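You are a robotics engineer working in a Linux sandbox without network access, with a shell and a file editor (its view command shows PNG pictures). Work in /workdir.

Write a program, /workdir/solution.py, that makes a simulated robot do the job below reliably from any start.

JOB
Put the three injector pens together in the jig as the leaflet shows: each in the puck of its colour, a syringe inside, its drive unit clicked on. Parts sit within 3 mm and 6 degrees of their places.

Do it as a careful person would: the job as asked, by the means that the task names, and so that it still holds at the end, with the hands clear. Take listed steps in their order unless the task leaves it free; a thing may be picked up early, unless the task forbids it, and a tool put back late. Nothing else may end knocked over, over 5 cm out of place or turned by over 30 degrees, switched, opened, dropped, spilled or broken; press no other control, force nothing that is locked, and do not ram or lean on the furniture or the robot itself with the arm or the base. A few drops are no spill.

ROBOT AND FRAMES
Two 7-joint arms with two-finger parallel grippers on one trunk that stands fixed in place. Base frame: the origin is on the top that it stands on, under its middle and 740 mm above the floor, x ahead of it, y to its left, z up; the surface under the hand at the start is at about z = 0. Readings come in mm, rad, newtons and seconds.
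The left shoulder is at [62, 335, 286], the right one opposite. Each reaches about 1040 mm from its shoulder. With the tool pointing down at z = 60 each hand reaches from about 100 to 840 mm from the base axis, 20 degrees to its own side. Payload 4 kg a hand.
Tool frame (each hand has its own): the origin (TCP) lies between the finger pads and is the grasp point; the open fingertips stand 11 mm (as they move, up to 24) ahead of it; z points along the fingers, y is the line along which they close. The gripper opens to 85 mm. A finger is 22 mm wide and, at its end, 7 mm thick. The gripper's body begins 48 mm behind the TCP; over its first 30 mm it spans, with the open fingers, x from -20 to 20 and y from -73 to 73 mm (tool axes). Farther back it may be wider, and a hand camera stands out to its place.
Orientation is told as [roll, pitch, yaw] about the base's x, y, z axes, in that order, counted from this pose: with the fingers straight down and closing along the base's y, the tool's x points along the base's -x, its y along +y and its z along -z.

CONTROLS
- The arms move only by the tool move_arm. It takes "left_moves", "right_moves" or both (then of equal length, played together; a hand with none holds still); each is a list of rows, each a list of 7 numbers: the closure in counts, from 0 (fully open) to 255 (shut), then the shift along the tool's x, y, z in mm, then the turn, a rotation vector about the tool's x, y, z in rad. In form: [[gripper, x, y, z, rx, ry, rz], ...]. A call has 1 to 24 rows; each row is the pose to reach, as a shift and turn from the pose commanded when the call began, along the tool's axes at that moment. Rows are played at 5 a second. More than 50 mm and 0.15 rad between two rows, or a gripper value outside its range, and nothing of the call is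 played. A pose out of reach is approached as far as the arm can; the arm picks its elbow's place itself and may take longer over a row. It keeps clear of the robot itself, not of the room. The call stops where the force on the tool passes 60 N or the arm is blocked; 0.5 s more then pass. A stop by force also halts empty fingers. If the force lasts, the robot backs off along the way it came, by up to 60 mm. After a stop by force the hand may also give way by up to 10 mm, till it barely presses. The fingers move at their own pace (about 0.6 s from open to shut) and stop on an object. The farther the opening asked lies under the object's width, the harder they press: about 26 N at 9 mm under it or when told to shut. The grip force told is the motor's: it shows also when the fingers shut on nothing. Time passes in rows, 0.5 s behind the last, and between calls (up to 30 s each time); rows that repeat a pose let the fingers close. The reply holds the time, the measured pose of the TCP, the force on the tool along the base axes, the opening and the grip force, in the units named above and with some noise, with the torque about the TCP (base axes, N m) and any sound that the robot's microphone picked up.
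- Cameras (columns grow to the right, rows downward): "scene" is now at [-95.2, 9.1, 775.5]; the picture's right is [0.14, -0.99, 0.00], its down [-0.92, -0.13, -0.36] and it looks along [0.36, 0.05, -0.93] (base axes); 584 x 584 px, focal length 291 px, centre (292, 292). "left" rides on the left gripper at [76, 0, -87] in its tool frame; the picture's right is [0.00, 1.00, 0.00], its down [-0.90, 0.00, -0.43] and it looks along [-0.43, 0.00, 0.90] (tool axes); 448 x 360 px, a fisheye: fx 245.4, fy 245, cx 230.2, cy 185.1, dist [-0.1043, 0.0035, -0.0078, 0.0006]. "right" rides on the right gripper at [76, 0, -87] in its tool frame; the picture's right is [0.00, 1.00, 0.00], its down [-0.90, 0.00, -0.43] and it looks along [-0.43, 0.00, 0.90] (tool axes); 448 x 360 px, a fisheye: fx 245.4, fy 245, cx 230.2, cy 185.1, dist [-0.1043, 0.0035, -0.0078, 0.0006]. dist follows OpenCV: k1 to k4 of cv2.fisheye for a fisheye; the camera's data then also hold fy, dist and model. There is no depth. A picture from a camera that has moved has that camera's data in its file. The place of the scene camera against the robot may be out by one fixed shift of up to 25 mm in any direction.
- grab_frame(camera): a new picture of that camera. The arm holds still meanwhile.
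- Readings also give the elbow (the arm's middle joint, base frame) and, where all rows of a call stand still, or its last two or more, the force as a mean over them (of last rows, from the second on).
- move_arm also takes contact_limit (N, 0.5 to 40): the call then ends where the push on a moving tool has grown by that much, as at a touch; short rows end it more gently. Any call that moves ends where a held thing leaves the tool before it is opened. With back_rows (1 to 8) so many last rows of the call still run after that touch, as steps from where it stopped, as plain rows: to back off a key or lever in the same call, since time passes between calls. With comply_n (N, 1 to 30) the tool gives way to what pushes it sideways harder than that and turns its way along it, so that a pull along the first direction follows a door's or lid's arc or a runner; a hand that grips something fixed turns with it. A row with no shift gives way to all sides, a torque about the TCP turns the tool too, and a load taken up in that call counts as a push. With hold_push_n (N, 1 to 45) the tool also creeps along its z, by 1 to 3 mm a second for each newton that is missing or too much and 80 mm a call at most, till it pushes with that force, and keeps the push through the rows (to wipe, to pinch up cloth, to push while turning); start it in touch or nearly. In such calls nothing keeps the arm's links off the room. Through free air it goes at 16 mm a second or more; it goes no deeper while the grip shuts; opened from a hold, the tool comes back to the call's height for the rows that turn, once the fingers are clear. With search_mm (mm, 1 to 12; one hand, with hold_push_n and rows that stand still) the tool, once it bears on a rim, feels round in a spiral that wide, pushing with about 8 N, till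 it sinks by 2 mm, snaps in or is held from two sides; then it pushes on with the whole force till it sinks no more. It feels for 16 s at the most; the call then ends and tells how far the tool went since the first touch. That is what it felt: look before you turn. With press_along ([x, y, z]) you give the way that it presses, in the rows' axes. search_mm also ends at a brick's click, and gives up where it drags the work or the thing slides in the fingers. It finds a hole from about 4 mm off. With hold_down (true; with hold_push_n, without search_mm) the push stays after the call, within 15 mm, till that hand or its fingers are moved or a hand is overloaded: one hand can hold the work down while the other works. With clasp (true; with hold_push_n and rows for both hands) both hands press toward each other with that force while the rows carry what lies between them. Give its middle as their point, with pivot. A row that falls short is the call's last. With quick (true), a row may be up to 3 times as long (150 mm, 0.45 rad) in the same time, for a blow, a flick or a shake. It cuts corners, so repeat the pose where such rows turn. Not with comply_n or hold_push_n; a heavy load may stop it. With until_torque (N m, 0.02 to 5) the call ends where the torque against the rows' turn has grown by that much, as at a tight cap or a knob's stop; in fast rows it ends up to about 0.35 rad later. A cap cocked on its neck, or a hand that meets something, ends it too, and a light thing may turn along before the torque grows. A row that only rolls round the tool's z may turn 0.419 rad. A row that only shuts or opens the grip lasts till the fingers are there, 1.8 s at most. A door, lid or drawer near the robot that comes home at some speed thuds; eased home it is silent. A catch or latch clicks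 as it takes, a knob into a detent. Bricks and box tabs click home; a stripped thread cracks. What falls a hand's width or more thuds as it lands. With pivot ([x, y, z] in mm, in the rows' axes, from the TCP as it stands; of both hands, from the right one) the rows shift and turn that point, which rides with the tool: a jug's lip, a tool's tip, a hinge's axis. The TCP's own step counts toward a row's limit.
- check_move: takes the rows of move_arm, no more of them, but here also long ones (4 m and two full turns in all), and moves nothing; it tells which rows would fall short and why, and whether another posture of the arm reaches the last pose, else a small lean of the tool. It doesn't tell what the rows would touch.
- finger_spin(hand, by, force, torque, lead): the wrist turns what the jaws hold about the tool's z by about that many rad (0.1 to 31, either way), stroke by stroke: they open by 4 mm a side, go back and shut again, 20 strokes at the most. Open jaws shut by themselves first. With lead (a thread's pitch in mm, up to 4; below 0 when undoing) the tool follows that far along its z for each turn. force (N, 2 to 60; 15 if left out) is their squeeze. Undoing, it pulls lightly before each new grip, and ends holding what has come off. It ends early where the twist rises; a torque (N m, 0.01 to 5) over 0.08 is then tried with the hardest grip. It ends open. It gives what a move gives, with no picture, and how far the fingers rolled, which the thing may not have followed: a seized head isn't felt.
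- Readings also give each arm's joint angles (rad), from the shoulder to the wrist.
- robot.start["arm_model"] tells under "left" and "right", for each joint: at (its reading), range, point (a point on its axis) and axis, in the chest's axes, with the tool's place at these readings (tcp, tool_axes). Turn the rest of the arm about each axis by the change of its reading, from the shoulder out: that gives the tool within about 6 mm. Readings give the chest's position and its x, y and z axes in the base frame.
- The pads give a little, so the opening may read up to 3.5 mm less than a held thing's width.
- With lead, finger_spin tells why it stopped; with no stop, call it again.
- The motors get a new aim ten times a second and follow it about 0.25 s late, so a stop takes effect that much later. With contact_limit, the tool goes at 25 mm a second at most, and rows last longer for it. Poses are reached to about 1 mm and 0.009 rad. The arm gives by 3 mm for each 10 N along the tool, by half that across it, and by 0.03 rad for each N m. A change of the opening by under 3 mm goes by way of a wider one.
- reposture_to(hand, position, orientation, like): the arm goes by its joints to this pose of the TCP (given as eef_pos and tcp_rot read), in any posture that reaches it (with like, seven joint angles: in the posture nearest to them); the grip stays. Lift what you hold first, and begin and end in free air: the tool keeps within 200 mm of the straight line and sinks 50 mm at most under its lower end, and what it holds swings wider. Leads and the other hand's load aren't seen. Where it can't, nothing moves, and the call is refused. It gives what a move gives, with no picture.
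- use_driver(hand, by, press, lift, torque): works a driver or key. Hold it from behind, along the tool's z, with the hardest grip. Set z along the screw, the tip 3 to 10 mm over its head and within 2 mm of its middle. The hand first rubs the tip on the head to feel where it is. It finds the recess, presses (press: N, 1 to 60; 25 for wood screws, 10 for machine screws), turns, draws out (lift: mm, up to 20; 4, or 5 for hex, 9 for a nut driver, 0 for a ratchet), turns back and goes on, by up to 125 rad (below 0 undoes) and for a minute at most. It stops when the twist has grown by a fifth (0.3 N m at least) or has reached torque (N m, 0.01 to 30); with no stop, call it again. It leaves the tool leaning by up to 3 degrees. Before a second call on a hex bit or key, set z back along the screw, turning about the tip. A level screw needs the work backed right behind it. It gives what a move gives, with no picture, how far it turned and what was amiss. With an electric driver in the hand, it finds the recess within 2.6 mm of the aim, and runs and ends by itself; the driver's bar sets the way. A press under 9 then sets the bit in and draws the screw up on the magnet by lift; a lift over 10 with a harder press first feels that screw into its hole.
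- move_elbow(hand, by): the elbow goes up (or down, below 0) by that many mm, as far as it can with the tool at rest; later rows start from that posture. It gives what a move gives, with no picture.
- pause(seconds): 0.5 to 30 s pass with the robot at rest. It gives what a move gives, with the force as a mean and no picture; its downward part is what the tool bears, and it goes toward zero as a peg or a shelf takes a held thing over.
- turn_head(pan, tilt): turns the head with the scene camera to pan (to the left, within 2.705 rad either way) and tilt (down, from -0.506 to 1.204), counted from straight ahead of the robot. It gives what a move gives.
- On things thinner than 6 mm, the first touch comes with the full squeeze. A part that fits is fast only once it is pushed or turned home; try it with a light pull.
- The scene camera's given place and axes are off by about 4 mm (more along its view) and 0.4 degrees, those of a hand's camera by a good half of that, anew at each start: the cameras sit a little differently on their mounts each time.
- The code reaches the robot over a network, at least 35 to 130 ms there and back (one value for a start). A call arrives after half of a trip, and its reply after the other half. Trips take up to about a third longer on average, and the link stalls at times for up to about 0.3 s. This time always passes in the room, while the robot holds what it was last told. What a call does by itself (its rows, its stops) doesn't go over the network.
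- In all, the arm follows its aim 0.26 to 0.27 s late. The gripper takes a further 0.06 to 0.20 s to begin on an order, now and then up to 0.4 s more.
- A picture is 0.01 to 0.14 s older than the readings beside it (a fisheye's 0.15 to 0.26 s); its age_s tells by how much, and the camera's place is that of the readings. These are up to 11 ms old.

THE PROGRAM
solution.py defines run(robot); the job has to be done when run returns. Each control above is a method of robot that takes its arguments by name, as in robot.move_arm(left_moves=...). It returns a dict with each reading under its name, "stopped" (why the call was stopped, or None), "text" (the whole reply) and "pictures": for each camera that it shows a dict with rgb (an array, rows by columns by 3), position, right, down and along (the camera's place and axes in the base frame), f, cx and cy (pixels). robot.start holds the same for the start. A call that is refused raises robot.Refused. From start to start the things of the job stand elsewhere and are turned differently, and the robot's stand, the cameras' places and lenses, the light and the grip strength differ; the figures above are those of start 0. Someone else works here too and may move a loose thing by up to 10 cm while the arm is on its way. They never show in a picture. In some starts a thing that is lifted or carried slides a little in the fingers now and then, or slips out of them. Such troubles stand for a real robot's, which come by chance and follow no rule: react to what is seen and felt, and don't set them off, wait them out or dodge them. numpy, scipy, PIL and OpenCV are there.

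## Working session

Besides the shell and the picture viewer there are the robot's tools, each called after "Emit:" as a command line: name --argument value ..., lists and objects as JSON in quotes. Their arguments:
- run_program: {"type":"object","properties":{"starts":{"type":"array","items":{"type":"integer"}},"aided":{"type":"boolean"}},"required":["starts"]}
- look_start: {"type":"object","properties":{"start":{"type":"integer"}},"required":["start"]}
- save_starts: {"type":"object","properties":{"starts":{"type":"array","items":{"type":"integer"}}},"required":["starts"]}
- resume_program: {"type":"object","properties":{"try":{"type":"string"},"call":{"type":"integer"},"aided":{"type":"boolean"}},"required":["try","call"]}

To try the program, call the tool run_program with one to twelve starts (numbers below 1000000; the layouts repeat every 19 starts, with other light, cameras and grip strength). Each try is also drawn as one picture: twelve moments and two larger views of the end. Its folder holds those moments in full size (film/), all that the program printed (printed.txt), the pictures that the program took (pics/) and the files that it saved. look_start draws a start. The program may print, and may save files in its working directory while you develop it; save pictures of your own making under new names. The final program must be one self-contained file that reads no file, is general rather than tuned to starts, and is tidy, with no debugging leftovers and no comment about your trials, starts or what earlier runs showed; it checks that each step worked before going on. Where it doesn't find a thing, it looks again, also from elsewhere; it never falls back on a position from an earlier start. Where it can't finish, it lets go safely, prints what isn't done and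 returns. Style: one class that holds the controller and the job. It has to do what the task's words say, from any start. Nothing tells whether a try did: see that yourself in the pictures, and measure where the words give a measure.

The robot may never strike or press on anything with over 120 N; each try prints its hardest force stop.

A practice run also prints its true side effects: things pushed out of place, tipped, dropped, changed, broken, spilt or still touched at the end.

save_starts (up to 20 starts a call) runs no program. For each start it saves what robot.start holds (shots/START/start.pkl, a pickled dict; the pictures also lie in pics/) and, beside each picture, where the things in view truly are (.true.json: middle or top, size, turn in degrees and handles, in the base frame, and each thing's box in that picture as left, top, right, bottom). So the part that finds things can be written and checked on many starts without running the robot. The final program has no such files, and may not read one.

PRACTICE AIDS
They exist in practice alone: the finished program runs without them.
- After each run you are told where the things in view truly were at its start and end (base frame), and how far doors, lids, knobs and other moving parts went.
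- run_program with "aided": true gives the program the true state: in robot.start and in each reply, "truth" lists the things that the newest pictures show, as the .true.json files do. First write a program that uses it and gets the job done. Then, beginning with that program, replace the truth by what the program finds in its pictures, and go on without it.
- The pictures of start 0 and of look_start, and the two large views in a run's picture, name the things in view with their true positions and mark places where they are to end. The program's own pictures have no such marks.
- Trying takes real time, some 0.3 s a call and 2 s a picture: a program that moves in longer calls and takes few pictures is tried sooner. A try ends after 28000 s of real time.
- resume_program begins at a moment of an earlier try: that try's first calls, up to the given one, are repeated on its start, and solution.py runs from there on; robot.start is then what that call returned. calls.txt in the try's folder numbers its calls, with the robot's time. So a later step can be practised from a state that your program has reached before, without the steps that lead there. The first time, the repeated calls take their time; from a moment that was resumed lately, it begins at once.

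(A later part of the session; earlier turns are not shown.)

```bash
cd /workdir && ls && ls dev src && wc -l src/* && cat src/p0_head.py src/p1_camera.py
```

```text
__pycache__
build.sh
dev
pics
runs
shots
solution.py
src
start0
dev:
a1.py
a2.py
base.py
cal0.npy
cam.py
crop.py
e1.py
e2.py
e3.py
e4.py
e5.py
e6.py
e7.py
e8.py
e9.py
ed.py
fit1.py
kin.py
lg.sh
mont.py
mounts.pkl
off.py
q.py
src_old
t1.py
t2.py
t3.py
t4.py
v0.py
v1.py
v2.py
v3.py
v4.py
v5.py
v6.py
v7.py
v8.py
v9.py
vt.py
wrap.py

src:
p0_head.py
p1_camera.py
p2_motion.py
p3_plan.py
p4_vision.py
p5_find.py
p6_job.py
  200 src/p0_head.py
   29 src/p1_camera.py
  151 src/p2_motion.py
  188 src/p3_plan.py
  164 src/p4_vision.py
  220 src/p5_find.py
  318 src/p6_job.py
 1270 total
"""Assemble three injector pens in their jig with a two-armed robot.

The hand cameras survey the table, and outline models of the parts are fitted to their pictures.
The leaflet's order is followed: all shells, all syringes, all drive units. Each part is measured
again before it is gripped and before it is put in, goes in under a force limit, and is checked
afterwards. After any mishap the table is surveyed anew and the step is repeated.

Lengths are in mm and angles in rad, in the base frame unless said otherwise. Every part is a
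body of revolution; its pose is its foot (the end that is down in the finished pen) and its axis.
"""
from types import SimpleNamespace as Record

import cv2
import numpy as np
from scipy.optimize import least_squares
from scipy.spatial.transform import Rotation

X, Y, UP = np.eye(3)
DOWN = np.diag([-1.0, 1.0, -1.0])  # the tool's axes with the fingers straight down
YAWS = np.radians(np.arange(0, 360, 10))
BLOCKED = 100.0  # the cost of a pose that cannot be taken

# The robot.
SIDE = {"left": 1, "right": -1}
SHOULDER = {hand: np.array([60.0, 330.0 * side, 286.0]) for hand, side in SIDE.items()}
UPPER_ARM, FOREARM, WRIST = 420.8, 314.3, 309.5
LENS, GAZE = np.array([76.0, 0.0, -87.0]), np.array([-0.26, 0.0, 0.97])  # tool frame; past the fingers
# Poses (x, y, z, yaw) of the left hand, mirrored for the right: where it waits, and surveys from.
PARK = (380, 590, 295, -1.6)
SURVEY = (PARK, (450, 250, 295, 3.1), (330, 30, 295, 1.6), (280, -170, 295, 1.4), (280, -170, 295, -2.1))

# The things of the job.
STEPS = ("shell", "syringe", "drive")
COLOURS = ("orange", "teal", "purple")
LENGTH = {"puck": 24.0, "shell": 90.0, "syringe": 80.0, "drive": 74.0}
RADIUS = {"puck": 22.5, "shell": 10.5, "syringe": 5.5, "drive": 10.5}
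BAND = {"drive": (54.0, 74.0), "shell": (0.0, 37.0)}  # the coloured stretch
FLANGE, NECK, BORE = 7.3, 8.3, 8.7  # radii: a syringe's flange, a shell's neck, a drive unit's bore
PLATE, BOARD = 10.0, 12.0  # tops of the jig's plate and of the two boards
SUNK = {"shell": 16.0, "syringe": 38.0, "drive": 0.0}  # how much of a standing part its holder hides
SEAT = {"shell": 10.0, "syringe": 22.0, "drive": 88.0}  # heights of the feet in a finished pen
RIM = {"shell": 34.0, "syringe": 100.0, "drive": 100.0}  # heights of the rims that the feet pass
SEEN = {"puck": 0.2, "shell": 0.2, "syringe": 0.2, "drive": 0.25}  # scores of a thing that is there
# The boards: half length and width, and the rows of holders (offset, radius, top) that may be on them.
BOARDS = (((105, 70), ((-35, 15, 26), (35, 15, 26), (-35, 9.5, 48), (35, 9.5, 48))), ((105, 40), ((0, 8, 24),)))
HOLDER_PITCH = 70.0
LEAFLET = Record(half_width=210.0, height=268.0, lean=0.47)

# Looks against the bare table (log brightness, log red/green, log blue/green) and their spreads.
LOOK = {"orange": ((0.0, 0.6, -0.7), (0.8, 0.3, 0.3)),
        "teal": ((-0.3, -0.55, -0.09), (0.8, 0.24, 0.16)),
        "purple": ((-0.3, 0.42, 0.43), (0.8, 0.2, 0.22)),
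        "white": ((0.15, 0.12, -0.14), (0.3, 0.07, 0.07)),
        "frosted": ((0.0, 0.11, -0.12), (0.25, 0.07, 0.07)),
        "glass": ((-0.1, 0.1, -0.14), (0.25, 0.07, 0.07)),
        "rubber": ((-0.4, 0.12, -0.14), (0.2, 0.07, 0.07)),
        None: ((9.0, 0.0, 0.0), (1.0, 1.0, 1.0))}
# Outlines: sides are (from, to, radius, material); rims are (height, radius, which way the end
# faces, whether its far half can show, material).
SIDES = {"puck": [(0, 24, 22.5, "colour")],
         "shell": [(0, 37, 10.5, "colour"), (37, 78, 10.5, "frosted"), (78, 90, 8.2, "frosted")],
         "syringe": [(0, 24, 4.0, "rubber"), (24, 62, 5.4, "glass"), (62, 73, 4.7, "rubber")],
         "drive": [(0, 54, 10.5, "white"), (54, 74, 10.5, "colour")]}
RIMS = {"puck": [(0, 22.5, -1, False, "colour"), (24, 22.5, 1, True, "colour"), (24, 11.65, 1, True, None)],
        "shell": [(0, 10.5, -1, True, "colour"), (37, 10.5, 1, False, "colour"),
                  (78, 10.5, 1, False, None), (90, 8.1, 1, True, None), (90, 6.2, 1, True, None)],
        "syringe": [(0, 4.0, -1, True, "rubber"), (24, 4.0, 1, False, "rubber"),
                    (62, 4.6, -1, False, "rubber"), (73, 4.6, 1, False, "rubber"),
                    (79.5, 7.3, 1, True, "frosted")],
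        "drive": [(0, 10.5, -1, True, "white"), (54, 10.5, -1, False, "colour"),
                  (73, 10.2, 1, True, "colour")]}


def norm(v):
    return np.sqrt(np.einsum("...i,...i", v, v))


def unit(v):
    return v / np.maximum(norm(v), 1e-9)[..., None]


def turn(vector):
    return Rotation.from_rotvec(vector).as_matrix()


def rotvec(matrix):
    return Rotation.from_matrix(matrix).as_rotvec()


def swing(a, b):
    """The shortest turn that takes direction a to direction b."""
    normal = np.cross(a, b)
    return unit(normal) * np.arctan2(norm(normal), a @ b)


def level(angle):
    """The level direction of that bearing."""
    return np.stack([np.cos(angle), np.sin(angle), np.zeros_like(angle)], -1)


def eased(rows):
    """Shares of a way that takes so many rows at full speed, begun and ended gently."""
    count = int(np.ceil(rows + 2)) if rows > 0.05 else 0
    speeds = np.minimum(np.minimum(np.arange(count), np.arange(count)[::-1]) + 1, 3)
    return np.cumsum(speeds) / max(speeds.sum(), 1)


def frame(yaw, pitch=0.0):
    """The base's axes, pitched about y and then yawed."""
    return Rotation.from_euler("ZY", np.stack(np.broadcast_arrays(yaw, pitch), -1)).as_matrix()


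def tool(yaw, pitch=0.0):
    """The tool's axes: fingers down, pitched about the closing line, then yawed."""
    return frame(yaw, pitch) @ DOWN


def bearing(v):
    return np.arctan2(v[..., 1], v[..., 0])


def changed(record, **changes):
    return Record(**{**vars(record), **changes})


def middle(part):
    return part.foot + part.axis * LENGTH[part.kind] / 2


def carried(part, place, axes):
    """A part that is given in the tool frame, with the tool at this pose."""
    return changed(part, foot=place + axes @ part.foot, axis=axes @ part.axis)


def in_tool(part, place, axes):
    """The reverse of `carried`."""
    return changed(part, foot=(part.foot - place) @ axes, axis=part.axis @ axes)


def fingertip(gap):
    """How far the fingertips stand ahead of the TCP at this opening."""
    return 11 + 0.92 * (np.sqrt(57.15 ** 2 - (gap / 2 - 4.6) ** 2) - 42.8)


def hand_spheres(gap):
    """The hand, its camera and the wrist as spheres (x, y, z, radius) in the tool frame."""
    h, tip = gap / 2, fingertip(gap)
    half = [(x, h + 3.5, tip - z, 4) for x in (-7, 0, 7) for z in (4, 12, 20, 28, 36)]
    half += [(x, y, tip, 0) for x in (-11, 11) for y in (h, h + 7)]
    half += [(x, h + 9, tip - z, 6) for x in (-4, 4) for z in (22, 34)]
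    for t in np.linspace(0, 1, 4):
        half += [(x, h + 8 + t * (4.7 - h), tip - 45 + t * (-32 - tip), 7) for x in (-13, 13)]
        half += [(x, h + 25 + t * (37 - h), tip - 49 + t * (-31 - tip), 7) for x in (-7, 7)]
    half += [(0, h + 16, tip - 46, 9), (0, 18, -68, 20), (0, 48, -80, 14), (62, 22, -165, 26)]
    body = [(0, 0, -68, 20), (0, 0, -110, 40), (76, 0, -97, 24), (48, 0, -118, 18)]
    body += [(0, 0, z, 48) for z in (-160, -210, -260, -310)]
    return np.vstack([half, np.array(half) * (1, -1, 1, 1), body])


def joints(hand, place, axes):
    """The arm's joint angles for tool poses, with the elbow up, and the room that is left.

    A room of 1 or more is comfortable; below 0 the pose is out of bounds.
    """
    reach = place - WRIST * axes[..., 2] - SHOULDER[hand]
    span, azimuth, side = norm(reach), bearing(reach), SIDE[hand]
    c = np.clip(span, 120, 734)
    elbow = np.arccos((c * c - UPPER_ARM ** 2 - FOREARM ** 2) / (2 * UPPER_ARM * FOREARM))
    lift = np.arccos(reach[..., 2] / span) - np.arccos((UPPER_ARM ** 2 + c * c - FOREARM ** 2) / (2 * UPPER_ARM * c))
    m = np.swapaxes(frame(azimuth, lift + elbow), -1, -2) @ axes * (-1, -1, 1)
    twist, bend = side * np.arctan2(m[..., 1, 2], m[..., 0, 2]), np.arccos(np.clip(m[..., 2, 2], -1, 1))
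    roll = side * np.arctan2(m[..., 2, 1], -m[..., 2, 0])
    room = np.min([(span - 255) / 80, (722 - span) / 60, (lift + 0.1) / 0.35, (2.0 - abs(azimuth)) / 0.5,
                   (1.7 - abs(twist)) / 0.5, (bend - 0.3) / 0.3, (1.95 - bend) / 0.3, (2.65 - abs(roll)) / 0.6], axis=0)
    return np.stack([-side * azimuth, lift, 0 * span, elbow, twist, bend, roll], -1), room


def outline(kind):
    """Points on a part's outline, in axes whose x points at the camera and whose z is the part's.

    Each has a tangent (with the material on its left), a material, and the end that must face
    the camera for the point to show (0 if it always shows).
    """
    rows = []
    for low, high, radius, material in SIDES[kind]:
        for height in np.linspace(low + 2, high - 2, int((high - low) / 5) + 1):
            rows += [((0, side * radius, height), (0, 0, side), 0, material) for side in (1, -1)]
    for height, radius, end, whole, material in RIMS[kind]:
        count = 4 * int(np.ceil(radius / 2.2))
        for angle in 2 * np.pi * (np.arange(count) + 0.5) / count:
            x, y, near = np.cos(angle), np.sin(angle), np.cos(angle) > 0
            way = -end if near else end
            if near or whole:
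                rows.append(((radius * x, radius * y, height), (-way * y, way * x, 0), 0 if near else end, material))
    points, tangents, ends, materials = zip(*rows)
    return Record(points=np.float32(points), tangents=np.float32(tangents), ends=np.array(ends),
                  materials=materials)


OUTLINE = {kind: outline(kind) for kind in LENGTH}


def project(view, points):
    """Pixels of these points in a hand camera's fisheye picture."""
    q = (np.float32(points) - np.float32(view.place)) @ np.float32(view.axes)
    spread = norm(q[..., :2]) + 1e-6
    angle = np.minimum(np.arctan2(spread, q[..., 2]), 1.35)
    bent = angle * np.polyval(view.lens, angle * angle)
    return q[..., :2] * (bent / spread)[..., None] * view.focal + view.centre


def sample(image, pixels):
    return cv2.remap(image, np.float32(pixels), None, cv2.INTER_LINEAR)


def tones(rgb):
    """Log brightness and the two log colour ratios of table-relative colours."""
    r, g, b = (np.log(rgb[..., channel] + 0.07) for channel in range(3))
    return np.stack([(r + g + b) / 3 - 0.07, r - g, b - g], -1)


def likeness(tone, look):
    """How well tones fit a look, from 0 to 1."""
    return np.exp(-0.5 * norm((tone - look[..., 0, :]) / look[..., 1, :]) ** 2)


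CELL = 2.5
TABLE = np.stack(np.meshgrid(np.arange(20, 680, CELL), np.arange(-590, 590, CELL), [0.0]), -1)[:, :, 0]
SLIDING = np.array([[1.0, 0, 0, 1, 0, 0], [0, 1, 0, 0, 1, 0]])  # the freedom of a thing that stands
```

```bash
cd /workdir && cat src/p2_motion.py src/p3_plan.py
```

```text
class PenAssembler:
    """The controller and the job. One hand works at a time; the other waits at the side.

    A step that goes wrong raises RuntimeError.
    """

    def __init__(self, robot):
        self.robot, self.state = robot, robot.start
        self.random = np.random.default_rng(0)
        self.hand, self.gap = "left", 85.0
        self.aimed = self.pose()  # the pose that the working hand was last told
        self.heard = ""
        self.mount = {}  # per hand: how its camera truly sits
        self.views = []  # what was seen in and since the last survey
        self.leaflet, self.slabs, self.holders = None, [], []
        self.pucks = {}
        self.loose = []  # parts that are still to be fitted
        self.fitted = {}  # (kind, colour of the pen): part
        self.pen = None  # the colour of the pen in work
        self.held = None  # the part in the hand, in the tool frame
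        self.lost = None  # (kind, colour of the pen) of a part that has just slipped out
        self.unsure = False  # whether a mishap has left the state of the table unknown
        self.unease = dict.fromkeys(SIDE, 0.0)  # grows as a hand fails, and makes plans vary

    # ------------------------------------------------------------------ moving

    def reading(self, name):
        return np.array(self.state[f"{self.hand}_{name}"], float)

    def pose(self):
        return self.reading("eef_pos"), Rotation.from_euler("xyz", self.reading("tcp_rot")).as_matrix() @ DOWN

    def take_reply(self, reply):
        """Keep the readings of a call that moved the arm, and count on from where it now is."""
        self.state = reply
        self.aimed = self.pose()
        self.heard += " ".join(line for line in reply["text"].splitlines() if line.startswith("heard"))

    def play(self, poses, rest=0, **feel):
        """Move the hand through the poses, one a row. Tells whether a touch ended the move."""
        poses = list(poses) + [poses[-1]] * rest
        counts = np.interp(self.gap, [0, 35.5, 52.6, 85], [255, 150, 100, 0])
        for first in range(0, len(poses), 20):
            (origin, basis), batch = self.aimed, poses[first:first + 20]
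            rows = np.array([[counts, *(place - origin) @ basis, *rotvec(basis.T @ axes)] for place, axes in batch])
            self.take_reply(self.robot.move_arm(**{f"{self.hand}_moves": rows.tolist()}, **feel))
            stopped = self.state["stopped"]
            if stopped and (not feel or "left the tool" in stopped):
                raise RuntimeError(stopped)
            if stopped or "hold_push_n" in feel:
                return True
            (place, axes), (goal, goal_axes) = self.pose(), batch[-1]
            slip, twist = place - goal, rotvec(axes @ goal_axes.T)
            if norm(slip) < 3 and norm(twist) < 0.03:
                self.aimed = goal + 0.3 * slip, turn(0.3 * twist) @ goal_axes
            elif norm(slip) > 12 or norm(twist) > 0.1:
                raise RuntimeError("the arm fell short of its aim")
        return False

    def line(self, place, axes=None, step=25.0, rest=0, **feel):
        """Move straight to a pose. Tells whether a touch ended the move."""
        origin, basis = self.aimed
        twist = np.zeros(3) if axes is None else rotvec(axes @ basis.T)
        count = int(np.ceil(max(norm(place - origin) / step, norm(twist) / 0.09, 1)))
        shares = np.arange(1, count + 1) / count
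        return self.play([(origin + (place - origin) * t, turn(twist * t) @ basis) for t in shares], rest, **feel)

    def rise(self, height, **options):
        return self.line(self.aimed[0] + UP * height, **options)

    def settle(self, place, axes):
        """Move to a pose nearby, and once or twice more if the hand is not right there."""
        for _ in range(3):
            self.line(place, axes, step=12, rest=1)
            if norm((self.pose()[0] - place) * (1, 1, 0.5)) < 0.7:
                break

    def press(self, force, **feel):
        """Push straight down with that force."""
        self.play([self.aimed], rest=8, hold_push_n=force, press_along=(-self.aimed[1][2]).tolist(), **feel)

    def set_fingers(self, gap):
        self.gap = gap
        self.play([self.aimed], rest=2)

    def polar(self, place, axes, roll):
        """A pose as the wrist's bearing and distance from the shoulder, the tool's yaw and its lean.

        Of the yaws that differ by full turns, the one that goes with this wrist roll is given.
        """
        reach = place - WRIST * axes[:, 2] - SHOULDER[self.hand]
        lean = swing(-UP, axes[:, 2])
        about = bearing(reach) + np.pi - SIDE[self.hand] * roll
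        yaw = about + (bearing(turn(-lean) @ -axes[:, 0]) - about + np.pi) % (2 * np.pi) - np.pi
        return np.array([bearing(reach), norm(reach[:2]), yaw, *lean[:2]])

    def travel(self, place, axes):
        """Go to a pose: straight up, round the shoulder above everything, and straight down."""
        origin, basis = self.aimed
        start = self.polar(origin, basis, self.reading("joint angles")[6])
        change = self.polar(place, axes, joints(self.hand, place, axes)[0][6]) - start

        def arc(shares):
            azimuth, radius, yaw, *lean = (start + np.outer(shares, change)).T
            turns = turn(np.c_[(*lean, 0 * yaw)]) @ tool(yaw)
            return SHOULDER[self.hand] + radius[:, None] * level(azimuth) + WRIST * turns[..., 2], turns

        length = 20 * norm(np.diff(arc(np.linspace(0, 1, 21))[0][:, :2], axis=0)).max()
        length = np.hypot(length, place[2] - origin[2])
        shares = eased(max(length / 38, (abs(change[2]) + norm(change[3:])) / 0.115, 0.1))
        (places, turns), spheres = arc(shares), self.spheres()
        lowest = (turns[:, 2] @ spheres[:, :3].T - spheres[:, 3]).min()
        for height in np.arange(118 - lowest, 420, 12):
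            up, down = max(height - origin[2], 0), max(height - place[2], 0)
            places[:, 2] = np.interp(shares, (0, 1), (origin[2] + up, place[2] + down))
            if self.clearance(places, turns, spheres).min() > 12:
                break
        path = [(origin + UP * up * t, basis) for t in eased(up / 36)]
        path += zip(places, turns)
        path += [(place + UP * down * (1 - t), axes) for t in eased(down / 36)]
        self.play(path, rest=1)
        if 0.6 < abs(self.reading("joint angles")[2]) < 1.4:
            self.take_reply(self.robot.move_elbow(hand=self.hand, by=200))
            self.line(place, axes, rest=1)

    def station(self, x, y, z, yaw):
        side = SIDE[self.hand]
        return np.array([x, y * side, z], float), tool(yaw * side)

    def unfold(self):
        """Lift the hand high and take it to its own side, with the elbow up."""
        self.rise(380 - self.aimed[0][2])
        place, axes = self.station(400, 560, 380, 3.7 - 1.5 * np.sign(self.reading("joint angles")[6]))
        self.take_reply(self.robot.reposture_to(
            hand=self.hand, position=place.tolist(), like=joints(self.hand, place, axes)[0].tolist(),
            orientation=Rotation.from_matrix(axes @ DOWN).as_euler("xyz").tolist()))

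    def park(self):
        self.gap = 0.0
        if abs(self.reading("joint angles")[2]) > 1.4:
            self.unfold()
        self.travel(*self.station(*PARK))

    def use(self, hand):
        """Make this hand the working one."""
        if hand != self.hand:
            self.park()
            self.hand = hand
            self.aimed = self.pose()

    # ------------------------------------------------------------------ planning

    def spheres(self):
        """The hand, with what it holds, as spheres in the tool frame."""
        if not self.held:
            return hand_spheres(self.gap)
        part, radius = self.held, RADIUS[self.held.kind]
        along = np.linspace(radius, LENGTH[part.kind] - radius, 7)
        return np.vstack([hand_spheres(2 * radius), np.c_[part.foot + np.outer(along, part.axis), [radius] * 7]])

    def clearance(self, places, axes, spheres, skip=None):
        """The least distance of the spheres from the things around, for each pose of the tool.

        The small spheres of the fingers may come close to a surface from above, where a touch is
        felt and does no harm, so that height counts many times over for them.
        """
        points = np.float32(places[:, None] + spheres[:, :3] @ np.swapaxes(axes, -1, -2))
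        radii, z = spheres[:, 3], points[..., 2]
        gaps = [(-1000.0, z)]  # for each thing: how far beside it, and how far above it
        rods = [(part.foot, part.axis * LENGTH[part.kind], RADIUS[part.kind])
                for part in (*self.pucks.values(), *self.loose, *self.fitted.values())
                if part is not skip]
        rods += [(place * (1, 1, 0), 700 * UP, 60) for place in (0 * UP, *SHOULDER.values())]
        for foot, rod, radius in rods + self.holders:
            offset, flat = points[..., :2] - np.float32(foot[:2]), np.float32(rod[:2])
            share = np.clip(offset @ flat / (flat @ flat), 0, 1) if norm(flat) > 10 else np.float32(rod[2] > 0)
            top = foot[2] + share * rod[2] + radius * norm(flat) / norm(rod)
            gaps.append((norm(offset - share[..., None] * flat) - radius, z - top))
        for centre, yaw, half, top in self.slabs:
            gaps.append(((abs((points - centre) @ frame(yaw))[..., :2] - half).max(-1), z - top))
        if self.leaflet:
            gaps.append((self.before_leaflet(points), z - LEAFLET.height))
        distances = [np.hypot(np.maximum(beside, 0), np.maximum(above, 0)) + np.minimum(np.maximum(beside, above), 0)
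                     + 13 * (radii <= 4) * np.maximum(above - radii, 0) for beside, above in gaps]
        return (np.min(distances, axis=0) - radii).min(-1)

    def before_leaflet(self, points):
        """How far the points are in front of the leaning leaflet, or beside it."""
        x, y, z = np.moveaxis((points - self.leaflet.foot) @ frame(self.leaflet.yaw, LEAFLET.lean), -1, 0)
        return np.maximum(-x, abs(y) - LEAFLET.half_width)

    def strain(self, places, axes, gap, skip=None):
        """For each hand, the cost of these poses: little room in the arm, or little room around."""
        clear = self.clearance(places, axes, hand_spheres(gap), skip)
        costs = {}
        for hand in SIDE:
            lifted = places + UP * np.maximum(215 - places[:, 2:], 0)
            room = np.minimum(joints(hand, places, axes)[1], joints(hand, lifted, axes)[1])
            costs[hand] = (3 * np.maximum(1 - room, 0) ** 2 + 8 * np.maximum(1 - clear / 18, 0) ** 2
                           + BLOCKED * ((room < 0) | (clear < 1.5 + 2 * self.unease[hand] * self.random.random()))
                           + self.unease[hand] * self.random.random(len(places)))
        return costs

    @staticmethod
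    def grip(part, pitch, along, contact, **more):
        """The part in the tool frame: pitched about the closing line, that point of it at `contact`."""
        axis = np.array([np.sin(pitch), 0, -np.cos(pitch)])
        return changed(part, foot=contact - along * axis, axis=axis, sunk=0, contact=contact, pitch=pitch, **more)

    def corner_grip(self, part, pitch, along, bite, gap, cost):
        """A grip in which the fingertips' corner reaches past the part's axis by that share of its radius."""
        radius = RADIUS[part.kind]
        inward, tip = np.sign(pitch) * np.array([np.cos(pitch), 0, np.sin(pitch)]), fingertip(min(2 * radius, gap))
        corner, farthest = np.array([11 * np.sin(2 * pitch), 0, tip]), 11 * abs(inward[0]) + tip * inward[2]
        contact = corner + inward * (farthest - bite * radius - corner @ inward)
        return self.grip(part, pitch, along, contact, width=2 * radius, gap=gap, cost=cost + abs(along - 50) / 10)

    def grips(self, part):
        """Ways to hold the part: deep between the pads or, where the table is in the way, by their corner."""
        width = 2 * RADIUS[part.kind]
        if part.axis[2] > 0.95:
            along, depth, width = (79.3, 11, 2 * FLANGE) if part.kind == "syringe" else (60, 5, width)
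            return [self.grip(part, pitch, along, depth * UP, width=width, gap=width + spare, cost=4 * abs(pitch) + cost)
                    for pitch in np.radians(np.arange(-45, 46, 15)) for spare, cost in ((20, 0), (9, 2))]
        pitches = np.radians(np.outer((1, -1), (42, 52, 70, 90, 110, 130, 15, 30))).T.ravel()
        deep = [self.grip(part, pitch, 60, 7 * UP, width=width, gap=width + 14, cost=0) for pitch in pitches]
        return deep + [self.corner_grip(part, pitch, along, bite, width + spare, 1 + 8 * (0.88 - bite) + cost)
                       for pitch in pitches[:-4] for along in (50, 62, 36) for bite in (0.88, 0.6)
                       for spare, cost in ((14, 0), (7, 2))]

    def takes(self, part, grip, skip=None):
        """The tool's poses that grip the part in this way, and their costs for each hand."""
        axes = frame(bearing(part.axis), np.arccos(np.clip(part.axis[2], -1, 1))) @ tool(YAWS, grip.pitch)
        axes = axes[(axes[:, 2, 2] < -0.5) & (abs(axes[:, 2, 1]) < 0.55)]
        if not len(axes):
            return None
        places = part.foot - axes @ grip.foot
        costs = self.strain(places, axes, grip.gap, skip or part)
        return places, axes, {hand: cost + 5 * abs(axes[:, 2, 1]) for hand, cost in costs.items()}

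    @staticmethod
    def release_height(grip, goal):
        """The lowest that the foot can go at an upright goal with the fingers above its rim."""
        corners = np.array([[x, 0, fingertip(grip.width)] for x in (-11, 11)])
        return max(goal.place[2], goal.rim + 2 - ((corners - grip.foot) @ grip.axis).min())

    def puts(self, grip, goals, skip=None):
        """The tool's poses that bring the gripped part to one of the goals, and their costs."""
        places, axes, extra = [], [], []
        for goal in goals:
            if goal.upright:
                turns = tool(YAWS) @ turn(swing(grip.axis, -UP))
                places.append([*goal.place[:2], self.release_height(grip, goal)] - turns @ grip.foot)
            else:
                turns = tool(YAWS, np.clip(grip.pitch - np.copysign(np.pi / 2, grip.pitch), -0.9, 0.9))
                rise = abs(turns[0, 2] @ grip.axis)
                height = rise * LENGTH[grip.kind] / 2 + np.sqrt(1 - rise ** 2) * (RADIUS[grip.kind] + 1)
                places.append(goal.place + UP * height - turns @ middle(grip))
            axes.append(turns)
            extra.append(goal.cost + BLOCKED * (turns[:, 2, 2] > -0.5) + 6 * np.maximum(turns[:, 2, 2] + 0.75, 0))
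        places, axes = np.concatenate(places), np.concatenate(axes)
        costs = self.strain(places, axes, grip.gap, skip)
        return places, axes, {hand: cost + np.concatenate(extra) for hand, cost in costs.items()}

    def plan(self, part, grips, goals=()):
        """The easiest of these grips that can take the part to one of the goals, or None."""
        best = Record(cost=BLOCKED)
        for grip in sorted(grips, key=lambda grip: grip.cost):
            takes = self.takes(part, grip) if grip.cost < best.cost else None
            if not takes or grip.cost + min(cost.min() for cost in takes[2].values()) > best.cost:
                continue
            put_costs = self.puts(grip, goals, part)[2] if goals else dict.fromkeys(SIDE, 0)
            for hand, costs in takes[2].items():
                roll = joints(hand, *takes[:2])[0][:, 6]
                costs = costs + grip.cost + np.min(put_costs[hand]) + 0.1 * abs(roll) + self.unease[hand] + (hand != self.hand)
                index = costs.argmin()
                if costs[index] < best.cost:
                    best = Record(cost=costs[index], hand=hand, grip=grip, place=takes[0][index], axes=takes[1][index])
        return best if best.cost < BLOCKED else None

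    def plan_rake(self, part):
        """How to set the fingertips astride a fallen part and draw it to where it can be gripped, or None."""
        radius, length = RADIUS[part.kind], LENGTH[part.kind]
        plan = self.plan(part, [self.corner_grip(part, pitch, length / 2 + along, -0.8, 1.2 * radius, abs(np.cos(pitch)))
                                for pitch in np.radians((90, -90, 65, -65, 115, -115)) for along in (0, 12, -12, 24, -24)])
        if not plan:
            return None
        body = np.c_[plan.grip.foot + np.outer(np.linspace(radius, length - radius, 7), plan.grip.axis), [radius - 1.2] * 7]
        spheres, best = np.vstack([hand_spheres(plan.grip.gap), body]), np.inf
        upright_grips = [self.corner_grip(part, pitch, 50, 0.6, 2 * radius + 14, 0) for pitch in np.radians((90, -45, 70, -70))]
        for shift in (way * distance for way in level(YAWS[::3]) for distance in (30, 55, 90)):
            places = plan.place + np.outer((0.25, 0.5, 0.75, 1), shift) + UP
            if self.clearance(places, np.array([plan.axes] * 4), spheres, part).min() > 0:
                there = changed(part, foot=part.foot + shift)
                takes = filter(None, (self.takes(there, grip, part) for grip in upright_grips))
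                cost = sum(min(min(costs.min() for costs in take[2].values()), 12) for take in takes)
                cost += norm(shift) / 30 + 3 * self.random.random()
                if cost < best:
                    best, plan.shift = cost, shift
        return plan if best < np.inf else None

    def plan_put(self, goals):
        """The easiest pose of the working hand that has the held part at one of the goals."""
        places, axes, costs = self.puts(self.held, goals)
        roll = joints(self.hand, places, axes)[0][:, 6]
        index = (costs[self.hand] + 0.2 * abs(roll - self.reading("joint angles")[6])).argmin()
        if costs[self.hand][index] >= BLOCKED:
            raise RuntimeError(f"no way to put the {self.held.kind} down")
        return places[index], axes[index]

    def free_spots(self, part, upright):
        """Goals on the open table, away from the pucks."""
        places = TABLE[44:180:6, 96:380:6].reshape(-1, 3)
        axes = np.broadcast_to(np.eye(3), (len(places), 3, 3))
        flat = np.c_[40 * level(YAWS[::3]) + 6 * UP, [5.0] * 12]
        bare = self.clearance(places, axes, flat, part) > 0
        space = self.clearance(places, axes, np.array([[0, 0, 100, 50.0]]), part)
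        from_jig = np.min([norm((places - puck.foot)[:, :2]) for puck in self.pucks.values()], axis=0)
        costs = 20 * ~bare + np.maximum(45 - space, 0) / 8 + np.maximum(120 - from_jig, 0) / 10
        costs += (norm(places - (300, 0, 0)) + norm(places - part.foot)) / 300 + sum(self.unease.values()) * self.random.random(len(places))
        goals = []
        for _ in range(3):
            index = costs.argmin()
            goals.append(Record(place=places[index], upright=upright, rim=0, cost=costs[index]))
            costs[norm(places - places[index]) < 90] = np.inf
        return goals

    def viewpoints(self, target, distances):
        """Poses from which the working hand's camera sees the target, spread round it."""
        azimuth = bearing(target - SHOULDER[self.hand])
        for distance, about in zip(distances, np.linspace(5.1, 1.2, len(distances))):
            offsets, extras = (grid.ravel() for grid in np.meshgrid(np.linspace(-0.6, 0.6, 7), (0, 40, 80)))
            axes = tool(azimuth + SIDE[self.hand] * (about + offsets))
            places = target - axes @ LENS - (axes @ GAZE) * (distance + extras[:, None])
            costs = self.strain(places, axes, 0.0)[self.hand] + abs(offsets) + extras / 30
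            if costs.min() < BLOCKED:
                yield places[costs.argmin()], axes[costs.argmin()]
```

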